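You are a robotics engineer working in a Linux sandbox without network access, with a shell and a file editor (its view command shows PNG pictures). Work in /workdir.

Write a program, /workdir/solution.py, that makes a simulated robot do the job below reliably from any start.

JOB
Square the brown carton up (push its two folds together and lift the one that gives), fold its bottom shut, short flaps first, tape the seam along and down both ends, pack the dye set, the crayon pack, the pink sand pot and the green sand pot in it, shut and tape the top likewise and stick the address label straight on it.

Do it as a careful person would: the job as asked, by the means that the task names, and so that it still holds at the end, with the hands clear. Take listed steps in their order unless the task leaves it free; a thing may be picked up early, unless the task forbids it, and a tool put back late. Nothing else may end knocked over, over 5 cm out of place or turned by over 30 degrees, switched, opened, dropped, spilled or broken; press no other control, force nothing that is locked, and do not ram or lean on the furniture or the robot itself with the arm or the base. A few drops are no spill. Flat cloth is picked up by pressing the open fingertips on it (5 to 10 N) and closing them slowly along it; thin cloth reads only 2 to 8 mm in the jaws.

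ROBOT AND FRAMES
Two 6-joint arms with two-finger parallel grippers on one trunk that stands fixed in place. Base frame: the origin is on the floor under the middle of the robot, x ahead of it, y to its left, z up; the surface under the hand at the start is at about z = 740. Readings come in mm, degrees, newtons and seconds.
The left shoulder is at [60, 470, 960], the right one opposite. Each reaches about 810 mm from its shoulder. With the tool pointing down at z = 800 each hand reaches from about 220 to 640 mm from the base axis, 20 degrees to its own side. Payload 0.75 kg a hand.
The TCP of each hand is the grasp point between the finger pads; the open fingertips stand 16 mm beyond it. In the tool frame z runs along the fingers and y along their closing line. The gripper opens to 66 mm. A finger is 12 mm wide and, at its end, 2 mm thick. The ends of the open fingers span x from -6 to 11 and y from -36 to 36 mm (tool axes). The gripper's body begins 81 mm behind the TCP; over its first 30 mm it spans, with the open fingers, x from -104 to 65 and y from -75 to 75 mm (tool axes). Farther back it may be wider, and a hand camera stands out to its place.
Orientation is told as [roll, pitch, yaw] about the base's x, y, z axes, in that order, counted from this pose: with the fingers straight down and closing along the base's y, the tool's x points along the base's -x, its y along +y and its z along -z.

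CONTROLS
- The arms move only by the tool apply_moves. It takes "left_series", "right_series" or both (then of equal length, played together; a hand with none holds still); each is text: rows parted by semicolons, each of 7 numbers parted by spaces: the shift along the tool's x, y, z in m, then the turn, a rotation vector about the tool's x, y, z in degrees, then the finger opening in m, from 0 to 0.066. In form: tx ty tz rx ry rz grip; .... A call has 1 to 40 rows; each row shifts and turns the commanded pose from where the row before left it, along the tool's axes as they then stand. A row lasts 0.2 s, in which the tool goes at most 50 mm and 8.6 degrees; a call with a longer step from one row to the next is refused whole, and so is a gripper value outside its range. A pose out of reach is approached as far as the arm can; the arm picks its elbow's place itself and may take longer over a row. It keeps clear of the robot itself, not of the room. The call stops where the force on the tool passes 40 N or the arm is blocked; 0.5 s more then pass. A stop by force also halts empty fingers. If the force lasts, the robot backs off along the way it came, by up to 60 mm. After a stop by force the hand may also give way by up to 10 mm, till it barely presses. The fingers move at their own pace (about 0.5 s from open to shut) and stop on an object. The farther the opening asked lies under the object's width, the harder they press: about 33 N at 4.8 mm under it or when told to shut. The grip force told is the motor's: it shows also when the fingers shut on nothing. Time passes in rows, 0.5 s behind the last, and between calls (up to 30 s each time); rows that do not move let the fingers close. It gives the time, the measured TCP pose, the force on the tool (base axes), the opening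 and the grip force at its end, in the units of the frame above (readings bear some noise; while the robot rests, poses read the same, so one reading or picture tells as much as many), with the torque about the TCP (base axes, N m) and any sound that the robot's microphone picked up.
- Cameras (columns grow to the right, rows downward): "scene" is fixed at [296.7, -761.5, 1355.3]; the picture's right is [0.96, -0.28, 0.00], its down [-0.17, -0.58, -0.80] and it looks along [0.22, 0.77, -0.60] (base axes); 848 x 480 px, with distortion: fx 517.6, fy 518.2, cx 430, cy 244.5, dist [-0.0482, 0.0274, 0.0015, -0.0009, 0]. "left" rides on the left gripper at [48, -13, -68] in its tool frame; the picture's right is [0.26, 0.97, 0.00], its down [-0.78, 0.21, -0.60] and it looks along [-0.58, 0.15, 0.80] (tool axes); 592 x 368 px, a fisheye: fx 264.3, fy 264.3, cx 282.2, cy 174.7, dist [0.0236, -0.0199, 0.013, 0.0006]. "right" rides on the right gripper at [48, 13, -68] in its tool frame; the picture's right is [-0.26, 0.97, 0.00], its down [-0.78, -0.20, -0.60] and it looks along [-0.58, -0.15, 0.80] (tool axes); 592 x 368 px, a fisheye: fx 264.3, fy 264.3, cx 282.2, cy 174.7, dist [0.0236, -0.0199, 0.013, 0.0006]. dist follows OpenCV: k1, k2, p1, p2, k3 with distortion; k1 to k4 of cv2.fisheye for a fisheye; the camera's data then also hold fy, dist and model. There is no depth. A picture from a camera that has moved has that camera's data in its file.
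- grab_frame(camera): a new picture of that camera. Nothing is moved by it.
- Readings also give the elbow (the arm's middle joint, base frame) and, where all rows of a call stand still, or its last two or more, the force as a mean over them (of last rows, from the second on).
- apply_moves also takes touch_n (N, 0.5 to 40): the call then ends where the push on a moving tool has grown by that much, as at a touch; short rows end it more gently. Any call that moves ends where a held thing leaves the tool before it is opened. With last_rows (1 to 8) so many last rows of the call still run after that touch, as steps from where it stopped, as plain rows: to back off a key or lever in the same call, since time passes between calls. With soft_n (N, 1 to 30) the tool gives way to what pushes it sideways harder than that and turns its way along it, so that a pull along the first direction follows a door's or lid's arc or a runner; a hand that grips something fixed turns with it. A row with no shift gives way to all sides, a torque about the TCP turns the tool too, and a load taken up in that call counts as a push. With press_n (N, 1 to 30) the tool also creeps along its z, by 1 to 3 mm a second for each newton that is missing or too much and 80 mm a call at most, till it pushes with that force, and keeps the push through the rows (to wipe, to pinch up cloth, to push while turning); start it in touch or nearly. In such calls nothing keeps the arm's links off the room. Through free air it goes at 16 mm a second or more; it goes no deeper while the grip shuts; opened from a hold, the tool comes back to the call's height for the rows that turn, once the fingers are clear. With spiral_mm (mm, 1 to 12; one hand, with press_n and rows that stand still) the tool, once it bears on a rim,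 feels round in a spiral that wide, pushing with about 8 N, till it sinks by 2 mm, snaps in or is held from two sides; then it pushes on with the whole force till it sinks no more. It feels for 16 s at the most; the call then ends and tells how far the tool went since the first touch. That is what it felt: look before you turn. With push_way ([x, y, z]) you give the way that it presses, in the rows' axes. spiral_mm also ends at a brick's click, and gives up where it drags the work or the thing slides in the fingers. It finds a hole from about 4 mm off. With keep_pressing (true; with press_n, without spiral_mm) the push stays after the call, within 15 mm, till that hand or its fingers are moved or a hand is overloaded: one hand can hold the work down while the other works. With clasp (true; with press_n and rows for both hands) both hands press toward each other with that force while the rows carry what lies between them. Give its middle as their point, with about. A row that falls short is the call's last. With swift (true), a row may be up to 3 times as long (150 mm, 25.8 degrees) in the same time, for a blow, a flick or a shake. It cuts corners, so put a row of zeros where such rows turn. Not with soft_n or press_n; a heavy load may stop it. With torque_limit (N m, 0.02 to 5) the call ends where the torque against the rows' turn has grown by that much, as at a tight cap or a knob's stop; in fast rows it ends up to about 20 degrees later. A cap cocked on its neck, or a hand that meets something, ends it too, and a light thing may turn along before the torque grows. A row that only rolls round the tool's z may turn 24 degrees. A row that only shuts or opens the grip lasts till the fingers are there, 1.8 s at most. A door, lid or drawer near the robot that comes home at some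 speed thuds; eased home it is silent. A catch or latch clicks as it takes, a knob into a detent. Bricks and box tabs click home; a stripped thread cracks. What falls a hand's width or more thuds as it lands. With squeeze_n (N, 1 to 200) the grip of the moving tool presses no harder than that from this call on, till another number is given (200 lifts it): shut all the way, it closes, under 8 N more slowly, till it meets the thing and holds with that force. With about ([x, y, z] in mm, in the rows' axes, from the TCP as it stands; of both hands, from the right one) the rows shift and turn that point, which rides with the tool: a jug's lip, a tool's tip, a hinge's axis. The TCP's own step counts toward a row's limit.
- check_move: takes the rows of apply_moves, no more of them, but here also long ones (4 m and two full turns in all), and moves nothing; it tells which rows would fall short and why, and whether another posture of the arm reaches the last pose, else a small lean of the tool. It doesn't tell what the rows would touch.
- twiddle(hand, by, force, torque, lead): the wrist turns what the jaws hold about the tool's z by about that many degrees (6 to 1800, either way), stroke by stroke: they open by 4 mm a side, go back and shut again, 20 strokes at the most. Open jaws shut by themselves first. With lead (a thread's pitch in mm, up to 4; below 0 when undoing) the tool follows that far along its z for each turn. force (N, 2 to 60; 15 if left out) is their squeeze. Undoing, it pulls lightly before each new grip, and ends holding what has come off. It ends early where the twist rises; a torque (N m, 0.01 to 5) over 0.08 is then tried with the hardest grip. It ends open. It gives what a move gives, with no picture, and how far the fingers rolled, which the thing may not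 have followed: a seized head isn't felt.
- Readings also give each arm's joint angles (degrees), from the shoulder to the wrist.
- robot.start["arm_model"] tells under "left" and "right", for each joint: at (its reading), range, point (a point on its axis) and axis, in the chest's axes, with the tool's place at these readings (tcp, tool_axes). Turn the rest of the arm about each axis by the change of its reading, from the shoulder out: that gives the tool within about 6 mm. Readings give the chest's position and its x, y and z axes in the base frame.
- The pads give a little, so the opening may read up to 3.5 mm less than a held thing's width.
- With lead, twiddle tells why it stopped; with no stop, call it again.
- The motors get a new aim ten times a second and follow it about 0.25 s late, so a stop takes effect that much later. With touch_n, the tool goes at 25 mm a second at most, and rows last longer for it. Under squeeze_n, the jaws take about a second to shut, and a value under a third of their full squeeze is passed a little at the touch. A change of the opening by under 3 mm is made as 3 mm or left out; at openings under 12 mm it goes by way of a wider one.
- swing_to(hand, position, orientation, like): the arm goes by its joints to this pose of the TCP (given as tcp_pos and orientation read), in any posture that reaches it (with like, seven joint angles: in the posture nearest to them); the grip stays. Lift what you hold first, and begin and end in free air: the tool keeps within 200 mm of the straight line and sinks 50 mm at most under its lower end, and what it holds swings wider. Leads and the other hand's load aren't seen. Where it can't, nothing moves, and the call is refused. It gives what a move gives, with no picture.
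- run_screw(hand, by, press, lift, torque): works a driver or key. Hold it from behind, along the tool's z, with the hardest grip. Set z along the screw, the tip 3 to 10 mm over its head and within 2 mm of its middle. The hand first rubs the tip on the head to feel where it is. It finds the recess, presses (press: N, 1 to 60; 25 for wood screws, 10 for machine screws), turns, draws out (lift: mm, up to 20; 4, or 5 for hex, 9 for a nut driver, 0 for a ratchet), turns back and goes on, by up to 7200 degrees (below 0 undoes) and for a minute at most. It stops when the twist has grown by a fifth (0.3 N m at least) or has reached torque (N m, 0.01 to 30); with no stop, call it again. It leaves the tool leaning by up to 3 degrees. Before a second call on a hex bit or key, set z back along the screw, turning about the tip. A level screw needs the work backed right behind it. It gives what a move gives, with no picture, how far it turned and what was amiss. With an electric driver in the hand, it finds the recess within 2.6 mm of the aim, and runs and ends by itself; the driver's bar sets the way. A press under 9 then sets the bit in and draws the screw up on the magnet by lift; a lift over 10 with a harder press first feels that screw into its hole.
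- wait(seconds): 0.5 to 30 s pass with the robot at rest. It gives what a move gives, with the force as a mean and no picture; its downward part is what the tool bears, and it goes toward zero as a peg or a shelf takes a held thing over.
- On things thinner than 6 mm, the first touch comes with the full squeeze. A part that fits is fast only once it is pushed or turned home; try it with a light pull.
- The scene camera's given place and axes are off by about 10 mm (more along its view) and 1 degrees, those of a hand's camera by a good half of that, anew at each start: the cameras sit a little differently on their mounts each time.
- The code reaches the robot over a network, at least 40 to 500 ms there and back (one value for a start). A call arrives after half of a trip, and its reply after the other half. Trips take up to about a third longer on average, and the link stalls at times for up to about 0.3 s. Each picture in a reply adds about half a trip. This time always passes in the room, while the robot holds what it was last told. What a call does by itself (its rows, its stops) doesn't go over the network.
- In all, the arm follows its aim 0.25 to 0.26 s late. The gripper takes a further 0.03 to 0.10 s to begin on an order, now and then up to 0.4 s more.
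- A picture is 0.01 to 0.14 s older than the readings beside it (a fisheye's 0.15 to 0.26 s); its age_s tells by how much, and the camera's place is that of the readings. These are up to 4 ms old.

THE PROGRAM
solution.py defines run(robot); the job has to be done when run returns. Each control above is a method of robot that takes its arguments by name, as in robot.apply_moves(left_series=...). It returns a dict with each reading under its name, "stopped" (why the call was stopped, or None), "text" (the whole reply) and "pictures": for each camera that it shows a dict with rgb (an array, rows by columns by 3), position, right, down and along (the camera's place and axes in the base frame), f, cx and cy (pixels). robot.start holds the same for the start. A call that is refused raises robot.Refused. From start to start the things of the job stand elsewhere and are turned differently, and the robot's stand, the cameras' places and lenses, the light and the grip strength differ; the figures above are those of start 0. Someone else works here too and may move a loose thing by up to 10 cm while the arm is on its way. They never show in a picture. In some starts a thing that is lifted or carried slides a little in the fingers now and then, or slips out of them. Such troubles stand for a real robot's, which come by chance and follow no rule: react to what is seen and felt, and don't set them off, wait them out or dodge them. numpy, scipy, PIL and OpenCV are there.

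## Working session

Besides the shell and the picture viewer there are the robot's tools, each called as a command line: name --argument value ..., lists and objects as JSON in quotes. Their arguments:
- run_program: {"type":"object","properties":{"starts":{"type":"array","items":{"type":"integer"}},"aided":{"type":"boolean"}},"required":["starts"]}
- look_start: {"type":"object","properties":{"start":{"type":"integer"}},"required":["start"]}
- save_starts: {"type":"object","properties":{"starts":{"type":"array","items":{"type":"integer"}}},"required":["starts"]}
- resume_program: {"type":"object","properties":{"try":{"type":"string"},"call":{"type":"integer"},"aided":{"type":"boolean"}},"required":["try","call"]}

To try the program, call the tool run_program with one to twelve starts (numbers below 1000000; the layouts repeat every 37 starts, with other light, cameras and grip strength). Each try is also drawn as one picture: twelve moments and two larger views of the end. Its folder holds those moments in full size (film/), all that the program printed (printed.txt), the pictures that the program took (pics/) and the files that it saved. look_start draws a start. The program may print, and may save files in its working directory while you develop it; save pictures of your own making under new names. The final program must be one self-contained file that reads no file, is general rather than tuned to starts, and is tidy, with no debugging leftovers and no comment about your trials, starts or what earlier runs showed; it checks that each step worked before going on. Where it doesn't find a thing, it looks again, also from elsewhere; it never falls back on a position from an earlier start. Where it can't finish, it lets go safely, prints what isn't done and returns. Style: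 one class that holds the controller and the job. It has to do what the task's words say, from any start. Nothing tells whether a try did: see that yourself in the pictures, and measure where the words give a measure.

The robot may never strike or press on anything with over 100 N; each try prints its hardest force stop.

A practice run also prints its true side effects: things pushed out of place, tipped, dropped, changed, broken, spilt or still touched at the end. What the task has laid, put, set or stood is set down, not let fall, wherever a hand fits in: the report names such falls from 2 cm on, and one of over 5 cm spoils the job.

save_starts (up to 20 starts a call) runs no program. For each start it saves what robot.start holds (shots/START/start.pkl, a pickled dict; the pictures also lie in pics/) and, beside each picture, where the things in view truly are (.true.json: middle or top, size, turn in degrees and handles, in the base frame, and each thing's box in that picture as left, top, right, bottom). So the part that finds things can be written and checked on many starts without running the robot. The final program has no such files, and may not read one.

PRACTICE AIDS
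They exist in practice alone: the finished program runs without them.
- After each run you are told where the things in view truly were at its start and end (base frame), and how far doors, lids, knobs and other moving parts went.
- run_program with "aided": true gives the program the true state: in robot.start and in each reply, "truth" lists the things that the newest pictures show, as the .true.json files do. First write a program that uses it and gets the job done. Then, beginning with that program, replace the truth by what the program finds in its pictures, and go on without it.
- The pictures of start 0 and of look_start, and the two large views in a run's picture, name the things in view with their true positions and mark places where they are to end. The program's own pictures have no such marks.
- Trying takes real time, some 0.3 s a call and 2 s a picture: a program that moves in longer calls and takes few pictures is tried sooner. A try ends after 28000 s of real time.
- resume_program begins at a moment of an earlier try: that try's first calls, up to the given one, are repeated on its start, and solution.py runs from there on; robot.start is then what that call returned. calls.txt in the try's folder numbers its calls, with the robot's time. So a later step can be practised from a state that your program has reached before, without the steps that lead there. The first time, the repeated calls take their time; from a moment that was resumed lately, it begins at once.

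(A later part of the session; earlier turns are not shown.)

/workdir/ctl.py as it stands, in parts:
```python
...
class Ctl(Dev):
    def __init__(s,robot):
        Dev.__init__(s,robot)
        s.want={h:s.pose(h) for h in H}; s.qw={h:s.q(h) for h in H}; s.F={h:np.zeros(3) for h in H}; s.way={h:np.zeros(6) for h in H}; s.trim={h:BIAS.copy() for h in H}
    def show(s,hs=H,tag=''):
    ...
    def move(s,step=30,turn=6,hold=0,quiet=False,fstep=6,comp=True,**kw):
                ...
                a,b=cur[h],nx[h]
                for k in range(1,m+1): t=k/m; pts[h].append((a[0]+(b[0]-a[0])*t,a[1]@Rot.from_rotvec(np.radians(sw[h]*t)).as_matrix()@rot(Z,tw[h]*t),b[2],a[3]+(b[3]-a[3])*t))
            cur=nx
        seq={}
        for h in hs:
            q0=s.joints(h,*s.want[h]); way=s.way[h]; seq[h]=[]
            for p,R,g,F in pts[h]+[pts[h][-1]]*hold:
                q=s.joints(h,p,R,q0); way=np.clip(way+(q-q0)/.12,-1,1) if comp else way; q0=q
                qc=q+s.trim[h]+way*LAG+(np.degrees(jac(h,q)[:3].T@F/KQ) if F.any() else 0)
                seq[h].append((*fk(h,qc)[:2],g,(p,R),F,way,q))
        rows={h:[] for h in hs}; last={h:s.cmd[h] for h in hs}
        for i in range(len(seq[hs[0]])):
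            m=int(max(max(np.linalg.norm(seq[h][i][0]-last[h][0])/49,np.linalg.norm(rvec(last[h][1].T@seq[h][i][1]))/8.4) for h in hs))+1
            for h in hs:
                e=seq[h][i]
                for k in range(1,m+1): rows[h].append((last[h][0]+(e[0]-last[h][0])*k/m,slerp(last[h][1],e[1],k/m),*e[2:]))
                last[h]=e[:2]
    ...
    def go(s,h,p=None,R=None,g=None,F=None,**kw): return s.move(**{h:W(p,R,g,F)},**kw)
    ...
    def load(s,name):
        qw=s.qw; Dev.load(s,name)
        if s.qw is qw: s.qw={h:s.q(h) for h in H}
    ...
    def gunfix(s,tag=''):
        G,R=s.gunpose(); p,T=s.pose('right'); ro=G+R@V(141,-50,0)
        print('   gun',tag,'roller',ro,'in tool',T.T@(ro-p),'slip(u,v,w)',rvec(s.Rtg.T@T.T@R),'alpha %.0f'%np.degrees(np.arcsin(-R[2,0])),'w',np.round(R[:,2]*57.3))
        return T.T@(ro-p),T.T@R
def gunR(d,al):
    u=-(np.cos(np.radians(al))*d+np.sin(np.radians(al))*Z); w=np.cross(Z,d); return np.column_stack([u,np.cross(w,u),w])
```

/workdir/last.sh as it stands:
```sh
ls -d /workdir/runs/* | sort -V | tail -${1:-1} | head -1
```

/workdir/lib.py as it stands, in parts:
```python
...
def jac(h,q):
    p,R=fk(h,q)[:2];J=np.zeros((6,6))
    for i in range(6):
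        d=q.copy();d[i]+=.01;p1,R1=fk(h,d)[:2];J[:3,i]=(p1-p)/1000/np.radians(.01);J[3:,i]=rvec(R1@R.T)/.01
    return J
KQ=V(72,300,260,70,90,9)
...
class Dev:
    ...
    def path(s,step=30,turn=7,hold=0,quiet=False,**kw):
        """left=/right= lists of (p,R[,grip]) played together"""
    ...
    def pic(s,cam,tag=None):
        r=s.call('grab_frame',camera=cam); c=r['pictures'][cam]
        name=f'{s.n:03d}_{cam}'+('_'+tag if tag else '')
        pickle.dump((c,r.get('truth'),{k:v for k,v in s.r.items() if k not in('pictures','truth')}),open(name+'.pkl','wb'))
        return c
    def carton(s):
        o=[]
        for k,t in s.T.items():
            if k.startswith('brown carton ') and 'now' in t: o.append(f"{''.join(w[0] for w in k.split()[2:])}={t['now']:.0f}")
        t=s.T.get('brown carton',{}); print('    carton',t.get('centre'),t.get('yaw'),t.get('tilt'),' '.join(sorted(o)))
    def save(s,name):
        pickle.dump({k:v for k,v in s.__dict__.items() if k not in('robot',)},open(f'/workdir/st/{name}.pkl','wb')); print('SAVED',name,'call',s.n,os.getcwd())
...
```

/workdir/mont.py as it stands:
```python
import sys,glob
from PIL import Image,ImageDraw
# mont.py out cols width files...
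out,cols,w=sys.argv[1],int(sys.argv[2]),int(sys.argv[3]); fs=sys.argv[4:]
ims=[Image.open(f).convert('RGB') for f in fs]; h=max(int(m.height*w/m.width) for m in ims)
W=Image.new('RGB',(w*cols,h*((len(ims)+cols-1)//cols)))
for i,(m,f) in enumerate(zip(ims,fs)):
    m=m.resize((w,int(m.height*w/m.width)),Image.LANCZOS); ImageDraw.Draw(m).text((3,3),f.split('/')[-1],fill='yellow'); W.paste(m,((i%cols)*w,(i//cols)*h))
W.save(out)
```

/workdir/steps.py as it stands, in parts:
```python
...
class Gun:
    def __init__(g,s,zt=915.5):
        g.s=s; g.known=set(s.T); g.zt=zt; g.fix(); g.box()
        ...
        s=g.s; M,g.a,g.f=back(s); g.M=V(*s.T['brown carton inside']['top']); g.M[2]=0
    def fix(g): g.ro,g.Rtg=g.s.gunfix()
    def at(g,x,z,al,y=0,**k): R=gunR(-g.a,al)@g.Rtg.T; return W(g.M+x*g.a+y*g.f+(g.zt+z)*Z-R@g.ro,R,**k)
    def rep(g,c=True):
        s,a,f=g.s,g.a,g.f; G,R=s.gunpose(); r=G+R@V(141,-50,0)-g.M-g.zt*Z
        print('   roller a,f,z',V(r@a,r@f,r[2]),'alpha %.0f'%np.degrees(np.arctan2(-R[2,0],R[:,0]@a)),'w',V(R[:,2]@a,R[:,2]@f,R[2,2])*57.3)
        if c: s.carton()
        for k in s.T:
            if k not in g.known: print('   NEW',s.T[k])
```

```bash
cd /workdir; bash lg; d=$(bash last.sh)/pics; python3 mont.py v/a.png 3 660 $d/*.png
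```

```text
   gun  roller [ 429.4 -161.3  931.8] in tool [-163.   -28.7  109.4] slip(u,v,w) [0.  1.6 2.2] alpha 63 w [-11. -56.  -1.]
[152|348]  r p=[ 377.6 -147.5 1120.6] e=[-6.2 -4.5  2. ] eo=[-1.3 -2.   1.7] F=[-3.7 -0.6  6.9] g=21.9/22.7  
     {'heard': 'rip'}
   roller a,f,z [52.6 -1.3 10.8] alpha 64 w [  1.7 -57.3  -0. ]
    carton [361.0, -222.0, 864.0] -13.0 90 bbf=90 btf=-1 bw=93 fbf=90 ftf=2 lbf=90 ltf=-1 lw=87 rbf=92 rtf=1 rw=87
[154|352]  r p=[ 364.2 -149.  1118.3] e=[ -2.  -10.1  -0.3] eo=[-2.2 -3.1  1.8] F=[4.2 1.2 6.8] g=21.9/22.7  
   roller a,f,z [46.  -8.1 10.4] alpha 62 w [  2.4 -57.2   0.9]
    carton [361.0, -222.0, 864.0] -13.0 90 bbf=90 btf=-1 bw=93 fbf=90 ftf=2 lbf=90 ltf=-1 lw=87 rbf=92 rtf=1 rw=87
[156|356]  r p=[ 416.1 -153.9 1121.1] e=[-8.6 -1.5  2.5] eo=[-0.8 -1.4  1.4] F=[-4.4 -0.6  7.2] g=21.9/23.1  
     {'heard': 'rip'}
   roller a,f,z [90.2 -2.4 10.7] alpha 65 w [  1.9 -57.3   1.1]
    carton [362.0, -221.0, 864.0] -13.0 90 bbf=90 btf=-1 bw=93 fbf=90 ftf=1 lbf=90 ltf=-1 lw=87 rbf=92 rtf=1 rw=87
[158|361]  r p=[ 346.5 -145.5 1071.5] e=[ -3.6 -10.3  -8.2] eo=[-3.2 -1.4  1.5] F=[3.3 3.  3.6] g=21.9/23.2  
     {'heard': 'rip'}
   roller a,f,z [102.7  -1.1  11.6] alpha 37 w [  3.3 -57.2   1.1]
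    carton [362.0, -221.0, 864.0] -13.0 90 bbf=90 btf=-1 bw=93 fbf=90 ftf=1 lbf=90 ltf=-1 lw=87 rbf=92 rtf=1 rw=87
[159|364]  r p=[ 344.8 -146.6 1089.3] e=[  7.7 -14.4   9.6] eo=[ -97.5 -111.6   61.4] F=[-0.3 -1.5 -1.9] g=22.4/23.0 stopped in row 11 (right hand): the arm was blocked; the com 
     {'heard': 'snap'}
   roller a,f,z [153.1  12.5 110.7] alpha 10 w [ 10.2 -55.1  12. ]
    carton [362.0, -221.0, 864.0] -13.0 90 bbf=90 btf=-1 bw=93 fbf=90 ftf=1 lbf=90 ltf=-1 lw=87 rbf=92 rtf=1 rw=87
[161|365]  r p=[ 344.9 -146.9 1087.7] e=[-179.8   28.6  -29.9] eo=[-27.9 -82.3  22.3] F=[1.7 1.9 0.3] g=22.4/22.5  
     {'right hand out of reach, approached as far as the arm can': "row 1 (row 1: the arm can't take that pose from this posture; short by 8.0 mm and 1.0 degrees)"}
   roller a,f,z [151.8  10.4 105. ] alpha 11 w [ 10.  -55.2  11.9]
    carton [362.0, -221.0, 864.0] -13.0 90 bbf=90 btf=-1 bw=93 fbf=90 ftf=1 lbf=90 ltf=-1 lw=87 rbf=92 rtf=1 rw=87
[162|366]  r p=[ 345.  -148.3 1085.7] e=[-135.9   17.1  -31.9] eo=[-27.5 -81.   21.6] F=[ 2.8  4.4 -3.1] g=22.4/23.1  
     {'right hand out of reach, approached as far as the arm can': "row 1 (row 1: the arm can't take that pose from this posture; short by 8.0 mm and 2.0 degrees)"}
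   roller a,f,z [150.5   7.6  99.1] alpha 13 w [  9.5 -55.4  11. ]
    carton [362.0, -221.0, 864.0] -13.0 90 bbf=90 btf=-1 bw=93 fbf=90 ftf=1 lbf=90 ltf=-1 lw=87 rbf=92 rtf=1 rw=87
[164|370]  r p=[ 418.  -161.2 1174.4] e=[-12.9  -7.3  10.6] eo=[-1.2 -3.1  1.8] F=[-4.5 -2.6 -6.9] g=22.4/23.5  
   roller a,f,z [43.3 -1.4 54.7] alpha 79 w [ -5.6 -57.   -1.9]
    carton [362.0, -221.0, 864.0] -13.0 90 bbf=90 btf=-1 bw=93 fbf=90 ftf=1 lbf=90 ltf=-1 lw=87 rbf=92 rtf=1 rw=87
SAVED gunmid2 call 166 /workdir/runs/039_start9
```

View /workdir/v/a.png

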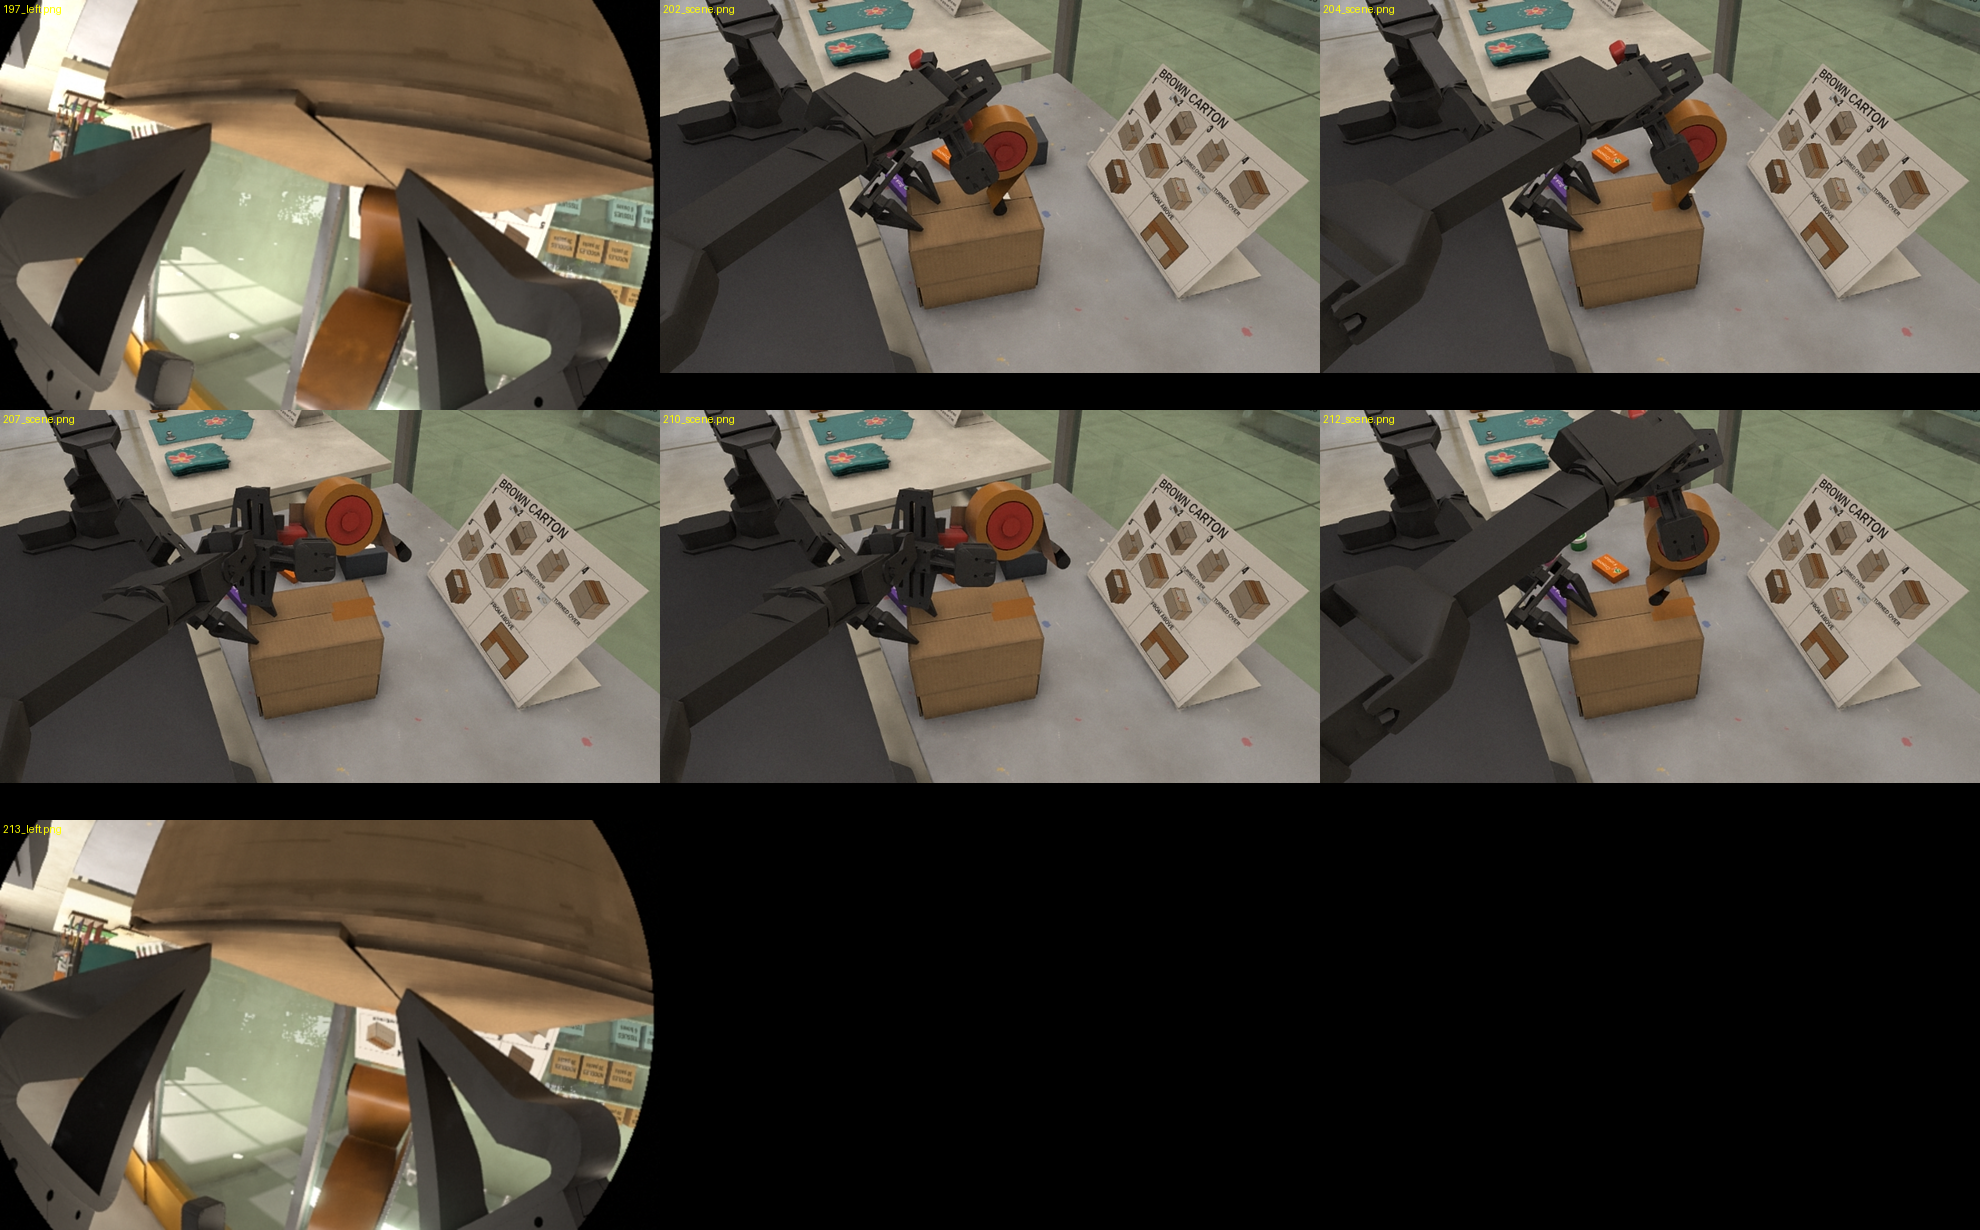

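```bash
cd /workdir
python3 -c "
from PIL import Image
d='runs/039_start9/pics/'
W=Image.new('RGB',(1800,720))
for i,n in enumerate(['202','204','207']):
    W.paste(Image.open(d+n+'_scene.png').crop((380,170,530,350)).resize((600,720),Image.LANCZOS),(600*i,0))
W.save('v/a.png')"; cat runs/039_start9/calls.txt | tail -18 | cut -c1-150
```

```text
149 345.8 s apply_moves
150 346.0 s grab_frame
151 346.4 s grab_frame
152 347.9 s apply_moves
153 350.7 s wait
154 352.5 s apply_moves
155 352.7 s grab_frame
156 356.1 s apply_moves
157 356.3 s grab_frame
158 360.9 s apply_moves
159 363.8 s apply_moves
160 364.1 s grab_frame
161 365.3 s apply_moves
162 366.3 s apply_moves
163 366.5 s grab_frame
164 370.1 s apply_moves
165 370.5 s grab_frame
166 370.9 s grab_frame
```

View /workdir/v/a.png

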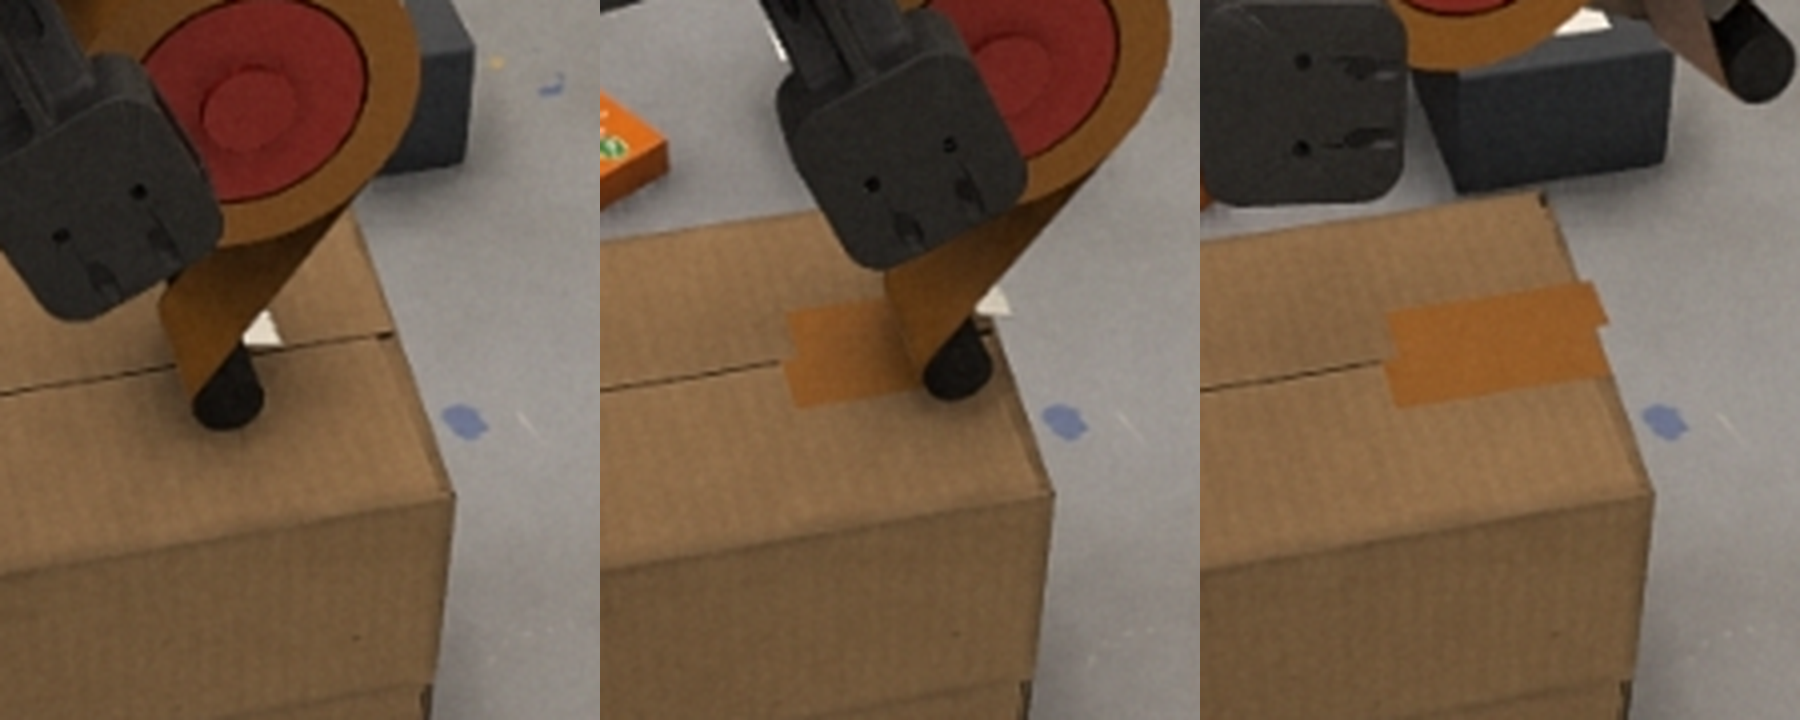

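```bash
cd /workdir; python3 - <<'E'
t=open('ctl.py').read()
t=t.replace("(np.degrees(jac(h,q)[:3].T@F/KQ) if F.any() else 0)","(np.degrees(jac(h,q).T@np.r_[F,np.cross(R@s.at[h],F)/1000]/KQ) if F.any() else 0)")
t=t.replace("        Dev.__init__(s,robot)\n","        Dev.__init__(s,robot); s.at={h:np.zeros(3) for h in H}\n")
open('ctl.py','w').write(t)
t=open('steps.py').read()
t=t.replace("def fix(g): g.ro,g.Rtg=g.s.gunfix()","def fix(g): g.ro,g.Rtg=g.s.gunfix(); g.s.at['right']=g.ro")
open('steps.py','w').write(t)
E
cat > solution.py <<'E'
import sys; sys.path.insert(0,'/workdir')
from steps import *
def run(robot):
    s=Ctl(robot); s.load('gunready'); g=Gun(s); at=g.at; a=g.a
    s.move(right=at(122,-40,100),step=8); g.rep(0)
    for F in (2,3,4,5,6):
        s.move(right=at(122-2*F,-40,100,F=-F*a),step=4); g.rep(0)
    s.carton()
    for z in (-50,-60,-70,-80,-30,-20,-10,0):
        s.move(right=at(110,z,100),step=5); g.rep(0)
    s.carton()
    s.move(right=at(116,10,92,F=-4*a-4*Z),step=4); g.rep(0)
    s.move(right=at(100,11,85,F=-7*Z),step=4); g.rep(0)
    for x,F in ((90,7),(80,5),(70,5),(60,3),(50,3),(40,3)):
        s.move(right=[W(F=-F*Z),at(x,11,85)],step=4); g.rep(0)
    s.pic('scene')
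    for z in (20,30,45,60,80):
        s.move(right=at(40,z,85,F=0*Z),step=6); g.rep(0)
    s.pic('scene'); s.save('gunup')
E
python3 dry.py gunready
```

```text
dry ok, time 365.1
```

resume_program --try "038_start9" --call 137 --aided true

```text
start 9: the program ran to its end; ended at 366 s after 29 calls; force stops 0; side effects: party carton back bottom is still touched; party carton front bottom is still touched; party gun is still touched; picture: runs/040_start9/film.png
truly, at the start (base frame, mm): brown carton middle [437.0, -64.0, 742.0], turned -93.0 degrees; dye set middle [321.0, 134.0, 756.0], turned 102.0 degrees; brown carton inside top [395.0, -62.0, 818.0], turned -93.0 degrees; crayon pack middle [460.0, 193.0, 751.0], turned 107.0 degrees; sand pot middle [335.0, 304.0, 759.0], turned -78.0 degrees; sand pot middle [422.0, 339.0, 759.0], turned -13.0 degrees; address label middle [611.0, 151.0, 815.0], turned -103.0 degrees; brown carton left bottom flap middle [356.0, -25.0, 748.0], turned to 0.0 degrees (shut 90.0, open 0.0); brown carton front bottom flap middle [351.0, -60.0, 742.0], turned to 0.0 degrees (shut 90.0, open 0.0); brown carton left wall middle [439.0, -29.0, 748.0], turned to 2.0 degrees (shut 90.0, open 0.0); brown carton back bottom flap middle [343.0, -209.0, 751.0], turned to 0.0 degrees (shut 90.0, open 0.0); brown carton left top flap middle [521.0, -33.0, 748.0], turned to 0.0 degrees (shut 90.0, open 0.0); brown carton back wall middle [429.0, -214.0, 751.0], turned to 178.0 degrees (shut 90.0, open 0.0); brown carton front top flap middle [523.0, -69.0, 742.0], turned to 0.0 degrees (shut 90.0, open 0.0); brown carton right bottom flap middle [345.0, -245.0, 744.0], turned to -0.0 degrees (shut 90.0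, open 0.0); brown carton right wall middle [427.0, -249.0, 744.0], turned to 2.0 degrees (shut 90.0, open 0.0)
truly, at the end (base frame, mm): brown carton middle [362.0, -215.0, 864.0], turned -10.0 degrees; dye set middle [321.0, 134.0, 756.0], turned 102.0 degrees; brown carton inside top [375.0, -140.0, 906.0], turned -10.0 degrees; crayon pack middle [461.0, 194.0, 751.0], turned 107.0 degrees; sand pot middle [335.0, 304.0, 759.0], turned -78.0 degrees; sand pot middle [422.0, 339.0, 759.0], turned -13.0 degrees; address label middle [611.0, 151.0, 815.0], turned -103.0 degrees; brown carton left bottom flap middle [305.0, -129.0, 908.0], turned to 90.2 degrees (shut 90.0, open 0.0); brown carton left wall middle [268.0, -121.0, 864.0], turned to 87.4 degrees (shut 90.0, open 0.0); brown carton front bottom flap middle [369.0, -178.0, 912.0], turned to 90.3 degrees (shut 90.0, open 0.0); red tape gun middle [454.0, -167.0, 1139.0], turned -1.0 degrees; brown carton back bottom flap middle [388.0, -103.0, 912.0], turned to 90.3 degrees (shut 90.0, open 0.0); brown carton back wall middle [395.0, -65.0, 864.0], turned to 92.6 degrees (shut 90.0, open 0.0); brown carton right bottom flap middle [451.0, -151.0, 907.0], turned to 91.7 degrees (shut 90.0, open 0.0); brown carton left top flap middle [267.0, -121.0, 782.0], turned to -1.2 degrees (shut 90.0, open 0.0); brown carton front top flap middle [362.0, -215.0, 778.0], turned to 1.1 degrees (shut 90.0, open 0.0)
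truly, parts that move: brown carton left bottom flap turns from 90 (shut) to 0 (open) degrees: 0 at the start, 0 to 90.8 on the way, 90.2 at the end; brown carton front bottom flap turns from 90 (shut) to 0 (open) degrees: 0 at the start, 0 to 90.3 on the way, 90.3 at the end; brown carton left wall turns from 90 (shut) to 0 (open) degrees: 2 at the start, 2 to 87.4 on the way, 87.4 at the end; brown carton back bottom flap turns from 90 (shut) to 0 (open) degrees: 0 at the start, 0 to 90.3 on the way, 90.3 at the end; brown carton left top flap turns from 90 (shut) to 0 (open) degrees: 0 at the start, -1.2 to 0 on the way, -1.2 at the end; brown carton back wall turns from 90 (shut) to 0 (open) degrees: 178 at the start, 92.6 to 178 on the way, 92.6 at the end; brown carton front top flap turns from 90 (shut) to 0 (open) degrees: 0 at the start, 0 to 2.4 on the way, 1.1 at the end; brown carton right bottom flap turns from 90 (shut) to 0 (open) degrees: -0 at the start, -0 to 91.8 on the way, 91.7 at the end
```

```bash
cd /workdir; bash lg; d=$(bash last.sh)/pics; ls $d
```

```text
   gun  roller [ 522.7 -184.6  871.1] in tool [-169.2  -36.9  106.9] slip(u,v,w) [ 1.5 -0.4 -0.3] alpha 88 w [-12. -56.   0.]
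[138|328]  r p=[ 567.6 -192.9 1075.3] e=[ 1.5 -7.1  8.7] eo=[ 0.1 -1.2 -0.4] F=[-7.7 -2.1 -6.8] g=21.6/23.1  
   roller a,f,z [130.1  -5.8 -33.5] alpha 99 w [  0.4 -57.3  -0.3]
[139|328]  r p=[ 564.6 -192.1 1066.9] e=[ 2.4 -7.2  0.3] eo=[-0.2 -0.1 -0.1] F=[10.9  0.7 -2.5] g=21.9/22.9  
   roller a,f,z [131.2  -7.  -44.1] alpha 97 w [  0.5 -57.3  -0.1]
[140|329]  r p=[ 560.5 -188.5 1062. ] e=[ 0.3 -4.  -4.6] eo=[-0.4  0.4 -0.1] F=[14.6  1.3 -3.3] g=22.1/22.7  
   roller a,f,z [130.6  -3.6 -50.6] alpha 96 w [ -0.8 -57.3   0.1]
[141|330]  r p=[ 556.5 -185.4 1061.9] e=[-1.8 -1.4 -4.7] eo=[-0.5  0.7  0.2] F=[15.1  0.7 -3.1] g=22.7/22.9  
   roller a,f,z [129.8  -4.3 -51.8] alpha 95 w [  1.9 -57.3   0.1]
[142|331]  r p=[ 552.2 -182.8 1061. ] e=[-4.1  0.8 -5.6] eo=[-0.3  1.8 -0. ] F=[15.   0.9 -3. ] g=23.2/23.1  
   roller a,f,z [129.5  -1.8 -54.2] alpha 93 w [  0.3 -57.3   0.3]
[143|332]  r p=[ 549.9 -182.3 1061.6] e=[-4.5  0.8 -5. ] eo=[-0.3  2.   0.1] F=[14.7  1.8 -3.5] g=23.5/22.8  
   roller a,f,z [131.8  -4.2 -54.5] alpha 92 w [  1.4 -57.3   0.8]
    carton [361.0, -222.0, 864.0] -13.0 90 bbf=90 btf=-1 bw=93 fbf=90 ftf=2 lbf=90 ltf=-1 lw=87 rbf=92 rtf=1 rw=87
[144|334]  r p=[ 547.3 -179.3 1056.2] e=[-7.1  3.8 -0.4] eo=[-0.2  2.9 -0.2] F=[ 4.8 -0.6 -2.3] g=23.5/22.9  
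   roller a,f,z [126.9  -2.6 -59. ] alpha 93 w [  1.6 -57.3   0.9]
[145|335]  r p=[ 546.9 -179.5 1047.9] e=[-7.5  3.6  1.3] eo=[-0.2  2.7 -0.2] F=[ 4.9 -0.9 -0.9] g=23.5/23.0  
   roller a,f,z [125.9  -6.9 -67.8] alpha 93 w [  5.8 -57.    0.9]
[146|336]  r p=[ 546.3 -179.5 1039.2] e=[-8.1  3.6  2.6] eo=[-0.2  2.6 -0.2] F=[ 3.5 -2.1 -1.8] g=23.5/23.1  
   roller a,f,z [125.9  -6.9 -76.8] alpha 93 w [  5.8 -57.    0.9]
[147|337]  r p=[ 545.9 -179.5 1029.5] e=[-8.5  3.6  2.9] eo=[-0.2  2.4 -0.1] F=[ 5.  -1.3 -0.9] g=23.5/23.0  
   roller a,f,z [124.8  -7.3 -86.7] alpha 93 w [  5.9 -57.    0.9]
[148|340]  r p=[ 547.6 -179.5 1069.2] e=[-6.8  3.6 -7.4] eo=[-0.5  3.2 -0. ] F=[ 4.6  0.1 -8.1] g=23.5/23.0  
   roller a,f,z [125.4  -4.7 -46.3] alpha 93 w [  3.  -57.2   1.2]
[149|341]  r p=[ 548.  -179.  1081.8] e=[-6.4  4.1 -4.8] eo=[-0.4  3.4 -0.2] F=[ 5.3 -0.5 -7.4] g=23.5/22.7  
   roller a,f,z [124.2  -4.4 -32.8] alpha 94 w [  2.6 -57.2   1.3]
[150|342]  r p=[ 547.8 -178.7 1091.6] e=[-6.6  4.4 -5. ] eo=[-0.3  3.3 -0.1] F=[ 4.4 -0.3 -8. ] g=23.5/22.3  
   roller a,f,z [125.9   0.  -23.6] alpha 93 w [ -1.7 -57.3   1.2]
[151|344]  r p=[ 547.5 -178.3 1103.6] e=[-6.9  4.8 -3. ] eo=[-0.3  3.2 -0.1] F=[-0.5 -1.3 -7.9] g=23.5/22.8  
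   roller a,f,z [125.3  -2.2 -11.4] alpha 93 w [  1.8 -57.3   1.1]
    carton [362.0, -216.0, 864.0] -10.0 90 bbf=90 btf=-1 bw=93 fbf=90 ftf=1 lbf=90 ltf=-1 lw=87 rbf=92 rtf=1 rw=87
[152|346]  r p=[ 527.7 -173.4 1110.9] e=[ -6.    4.9 -13.5] eo=[-0.9  4.   0.2] F=[11.7  2.7 -2.7] g=23.0/23.1  
   roller a,f,z [124.6  -1.4  -7.4] alpha 88 w [  1.  -57.3   1.1]
[153|349]  r p=[ 494.5 -176.6 1112.6] e=[  0.4  -7.4 -16.5] eo=[-2.4 -0.   1. ] F=[10.4  2.1 -2.9] g=22.7/22.7  
   roller a,f,z [125.7   2.4  -7.5] alpha 78 w [  0.8 -57.2  -3.1]
[154|350]  r p=[ 489.4 -178.8 1113. ] e=[  5.  -11.8 -16.1] eo=[-2.9 -1.2  0.8] F=[11.6  3.  -2.8] g=22.7/23.0  
   roller a,f,z [125.   -0.8  -7. ] alpha 77 w [  4.6 -57.   -3. ]
[155|352]  r p=[ 479.5 -177.5 1119. ] e=[  4.8 -12.8 -10.1] eo=[-2.7 -2.3  0.6] F=[11.3  2.2 -0.9] g=22.7/23.2  
   roller a,f,z [122.6   1.9  -0.3] alpha 75 w [  1.9 -57.1  -4. ]
[156|354]  r p=[ 469.9 -175.5 1122. ] e=[  5.  -13.   -7.1] eo=[-2.6 -3.   0.8] F=[9.2 1.7 0.7] g=23.0/23.1  
   roller a,f,z [117.9  -4.5   3.2] alpha 74 w [  5.1 -57.   -1.9]
[157|355]  r p=[ 458.  -170.9 1128.2] e=[  2.8 -10.7  -0.9] eo=[-1.7 -3.1  0.8] F=[8.3 1.2 2.7] g=23.0/22.7  
   roller a,f,z [108.9  -5.6  10. ] alpha 73 w [  6.  -57.   -0.9]
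[158|357]  r p=[ 443.6 -163.7 1129.4] e=[-1.8 -5.7  0.3] eo=[-1.  -1.2  0.5] F=[6.7 2.6 2.9] g=22.4/22.2  
   roller a,f,z [82.2 -6.  10.6] alpha 76 w [  5.7 -57.    0.1]
[159|358]  r p=[ 433.2 -161.5 1129.5] e=[-2.5 -5.8  0.4] eo=[-0.9 -1.1  0.4] F=[6.8 2.1 2.6] g=22.4/22.8  
   roller a,f,z [69.6 -6.6 10.7] alpha 77 w [  5.5 -57.    0. ]
[161|360]  r p=[ 431.1 -158.5 1137.6] e=[-4.6 -2.8 -0.5] eo=[-0.7 -0.3  0.1] F=[-1.  -1.3 -7.1] g=21.9/23.2  
   roller a,f,z [52.3 -2.  17.3] alpha 81 w [  3.  -57.2  -1.1]
[162|361]  r p=[ 431.  -158.4 1147.6] e=[-4.7 -2.7 -0.5] eo=[-0.6 -0.1  0.1] F=[-0.9 -0.8 -7.5] g=21.9/23.7  
   roller a,f,z [52.8 -2.  27.2] alpha 80 w [  3.  -57.2  -1.1]
[163|363]  r p=[ 429.8 -157.9 1163.3] e=[-5.9 -2.2  0.2] eo=[-0.4  0.   0.3] F=[-3.4 -1.6 -6.9] g=21.9/23.0  
   roller a,f,z [48.5 -2.3 42.6] alpha 81 w [  4.5 -57.1  -1.1]
[164|364]  r p=[ 431.2 -157.4 1176.4] e=[-4.5 -1.7 -1.7] eo=[-0.6  0.2  0.3] F=[-4.6 -2.3 -8. ] g=21.9/22.6  
   roller a,f,z [50.2 -0.9 55.6] alpha 81 w [  4.5 -57.1  -1.1]
[165|366]  r p=[ 431.4 -157.  1196.3] e=[-4.3 -1.3 -1.8] eo=[-0.6  0.1  0.4] F=[-5.4 -3.1 -8.6] g=21.9/22.9  
   roller a,f,z [50.7 -0.8 76.5] alpha 81 w [  4.5 -57.1  -1.1]
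SAVED gunup call 166 /workdir/runs/040_start9
207_scene.json
207_scene.png
213_scene.json
213_scene.png
```

```bash
cd /workdir; cat > /tmp/q5.py <<'E'
import sys; sys.path.insert(0,'/workdir')
from steps import *
d=pickle.load(open('/workdir/st/gunmid.pkl','rb')); Rtg=d['Rtg']; ro=V(-165,-32,108)
M=V(379,-148,0); a=rot(Z,-13)@X
for al in range(20,131,10):
    o=[]
    for x in (110,70,30,-10,-50):
        R=gunR(-a,al)@Rtg.T; p=M+x*a+926*Z-R@ro; q=ik('right',p,R); o.append('%5.0f%4.0f%5.0f |'%tuple(q[3:]) if q is not None else 'none')
    print(al,*o)
E
python3 /tmp/q5.py; python3 -c "
from PIL import Image
Image.open('runs/040_start9/pics/213_scene.png').crop((280,100,620,400)).resize((850,750),Image.LANCZOS).save('v/a.png')"
```

```text
20  -153  34  -93 |  -138  39 -103 |  -126  44 -111 |  -115  50 -116 |  -107  57 -119 |
30  -157  17  -85 |  -133  21 -105 |  -116  28 -117 |  -106  36 -123 |   -99  45 -126 |
40   118   4    5 |  -106   5 -127 |   -92  13 -138 |   -88  22 -139 |   -85  32 -137 |
50    53  17   76 |    35  12   97 |    -2  10  137 |   -39  14  177 |   -57  21 -162 |
60    50  31   86 |    44  26   94 |    33  23  107 |    15  20  128 |    -8  20  154 |
70    49  43   94 |    47  40   97 |    43  36  103 |    36  32  113 |    26  28  126 |
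80    50  55  101 |    50  51  102 |    48  47  105 |    46  43  109 |    41  39  116 |
90    52  66  109 |    52  62  108 |    52  58  109 |    51  54  111 |    50  50  114 |
100    54  76  117 |    54  71  115 |    55  67  114 |    55  63  114 |    55  59  115 |
110    57  86  128 |    57  80  123 |    58  75  120 |    59  71  118 |    59  67  118 |
120 none    61  88  132 |    61  82  127 |    62  78  123 |    63  74  121 |
130 none    65  96  147 |    65  89  134 |    65  84  129 |    66  80  125 |
```

View /workdir/v/a.png

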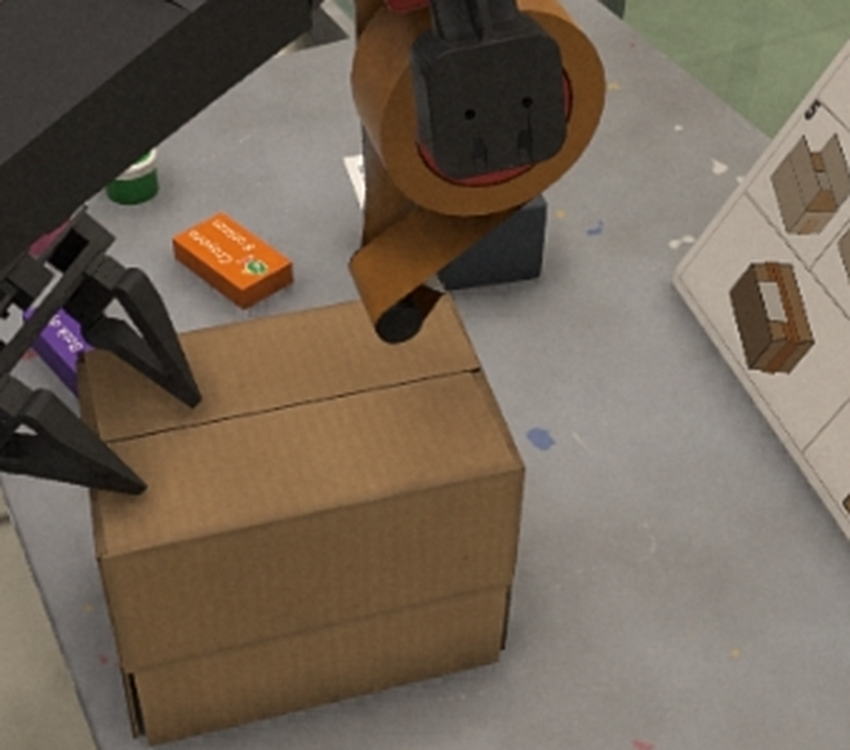

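```bash
cd /workdir; cat > solution.py <<'E'
import sys; sys.path.insert(0,'/workdir')
from steps import *
def run(robot):
    s=Ctl(robot); s.load('gunmid'); g=Gun(s); at=g.at; a=g.a
    s.move(right=at(55,11,65),step=4); g.rep(0)
    for F in (3,4,5,6,7,8,9,10): s.go('right',F=-F*Z)
    g.rep(0)
    for x,F in ((70,10),(80,8),(90,6),(100,4),(110,4)):
        s.move(right=[W(F=-F*Z),at(x,11,65)],step=4); g.rep(0)
    for z in (20,35,50,70,100):
        s.move(right=at(110,z,65,F=0*Z),step=6); g.rep(0)
    s.pic('scene')
    s.move(left=[W(s.want['left'][0]+30*Z,F=0*Z),W(s.want['left'][0]+60*Z+200*Y)],quiet=True); s.carton()
    s.move(right=[at(20,40,90),at(20,11,90)],step=10); g.rep(0)
    for F in (4,6,7,8,9,10,12): s.go('right',F=-F*Z)
    for x in (10,0,-10,-20,-30):
        s.move(right=at(x,11,90),step=4); g.rep(0)
    s.pic('scene')
    s.move(right=at(-30,11,65),step=4,turn=3); g.rep(0)
    for x in (-40,-50,-60,-70):
        s.move(right=at(x,11,65),step=4); g.rep(0)
    s.move(right=at(-70,100,65,F=0*Z),step=10); g.rep()
    s.pic('scene'); s.save('gunup')
E
python3 dry.py gunmid
```

```text
dry ok, time 404.19999999999993
```

resume_program --try "038_start9" --call 151 --aided true

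```text
start 9: the program ran to its end; ended at 406 s after 42 calls; force stops 0; side effects: party gun is still touched; picture: runs/041_start9/film.png
truly, at the start (base frame, mm): brown carton middle [437.0, -64.0, 742.0], turned -93.0 degrees; dye set middle [321.0, 134.0, 756.0], turned 102.0 degrees; brown carton inside top [395.0, -62.0, 818.0], turned -93.0 degrees; crayon pack middle [460.0, 193.0, 751.0], turned 107.0 degrees; sand pot middle [335.0, 304.0, 759.0], turned -78.0 degrees; sand pot middle [422.0, 339.0, 759.0], turned -13.0 degrees; address label middle [611.0, 151.0, 815.0], turned -103.0 degrees; brown carton left bottom flap middle [356.0, -25.0, 748.0], turned to 0.0 degrees (shut 90.0, open 0.0); brown carton front bottom flap middle [351.0, -60.0, 742.0], turned to 0.0 degrees (shut 90.0, open 0.0); brown carton left wall middle [439.0, -29.0, 748.0], turned to 2.0 degrees (shut 90.0, open 0.0); brown carton back bottom flap middle [343.0, -209.0, 751.0], turned to 0.0 degrees (shut 90.0, open 0.0); brown carton left top flap middle [521.0, -33.0, 748.0], turned to 0.0 degrees (shut 90.0, open 0.0); brown carton back wall middle [429.0, -214.0, 751.0], turned to 178.0 degrees (shut 90.0, open 0.0); brown carton front top flap middle [523.0, -69.0, 742.0], turned to 0.0 degrees (shut 90.0, open 0.0); brown carton right bottom flap middle [345.0, -245.0, 744.0], turned to -0.0 degrees (shut 90.0, open 0.0); brown carton right wall middle [427.0, -249.0, 744.0], turned to 2.0 degrees (shut 90.0, open 0.0)
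truly, at the end (base frame, mm): brown carton middle [361.0, -222.0, 864.0], turned -13.0 degrees; dye set middle [321.0, 134.0, 756.0], turned 102.0 degrees; brown carton inside top [379.0, -147.0, 906.0], turned -13.0 degrees; crayon pack middle [461.0, 194.0, 751.0], turned 107.0 degrees; sand pot middle [335.0, 304.0, 759.0], turned -78.0 degrees; address label middle [611.0, 151.0, 815.0], turned -103.0 degrees; red tape gun middle [298.0, -131.0, 1156.0], turned -12.0 degrees; brown carton back bottom flap middle [394.0, -111.0, 912.0], turned to 90.4 degrees (shut 90.0, open 0.0); brown carton left bottom flap middle [310.0, -133.0, 908.0], turned to 90.3 degrees (shut 90.0, open 0.0); brown carton back wall middle [402.0, -74.0, 864.0], turned to 92.6 degrees (shut 90.0, open 0.0); brown carton left wall middle [273.0, -123.0, 864.0], turned to 87.4 degrees (shut 90.0, open 0.0); brown carton front bottom flap middle [370.0, -185.0, 912.0], turned to 90.3 degrees (shut 90.0, open 0.0); brown carton right bottom flap middle [454.0, -163.0, 907.0], turned to 91.7 degrees (shut 90.0, open 0.0); brown carton left top flap middle [272.0, -123.0, 782.0], turned to -1.2 degrees (shut 90.0, open 0.0); brown carton right wall middle [491.0, -173.0, 864.0], turned to 87.4 degrees (shut 90.0, open 0.0); brown carton front top flap middle [362.0, -221.0, 778.0], turned to 1.6 degrees (shut 90.0, open 0.0)
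truly, parts that move: brown carton left bottom flap turns from 90 (shut) to 0 (open) degrees: 0 at the start, 0 to 90.3 on the way, 90.3 at the end; brown carton front bottom flap turns from 90 (shut) to 0 (open) degrees: 0 at the start, 0 to 90.3 on the way, 90.3 at the end; brown carton left wall turns from 90 (shut) to 0 (open) degrees: 2 at the start, 2 to 87.4 on the way, 87.4 at the end; brown carton back bottom flap turns from 90 (shut) to 0 (open) degrees: 0 at the start, 0 to 90.4 on the way, 90.4 at the end; brown carton left top flap turns from 90 (shut) to 0 (open) degrees: 0 at the start, -1.2 to 0 on the way, -1.2 at the end; brown carton back wall turns from 90 (shut) to 0 (open) degrees: 178 at the start, 92.6 to 178 on the way, 92.6 at the end; brown carton front top flap turns from 90 (shut) to 0 (open) degrees: 0 at the start, 0 to 1.9 on the way, 1.6 at the end; brown carton right bottom flap turns from 90 (shut) to 0 (open) degrees: -0 at the start, -0 to 91.7 on the way, 91.7 at the end
```

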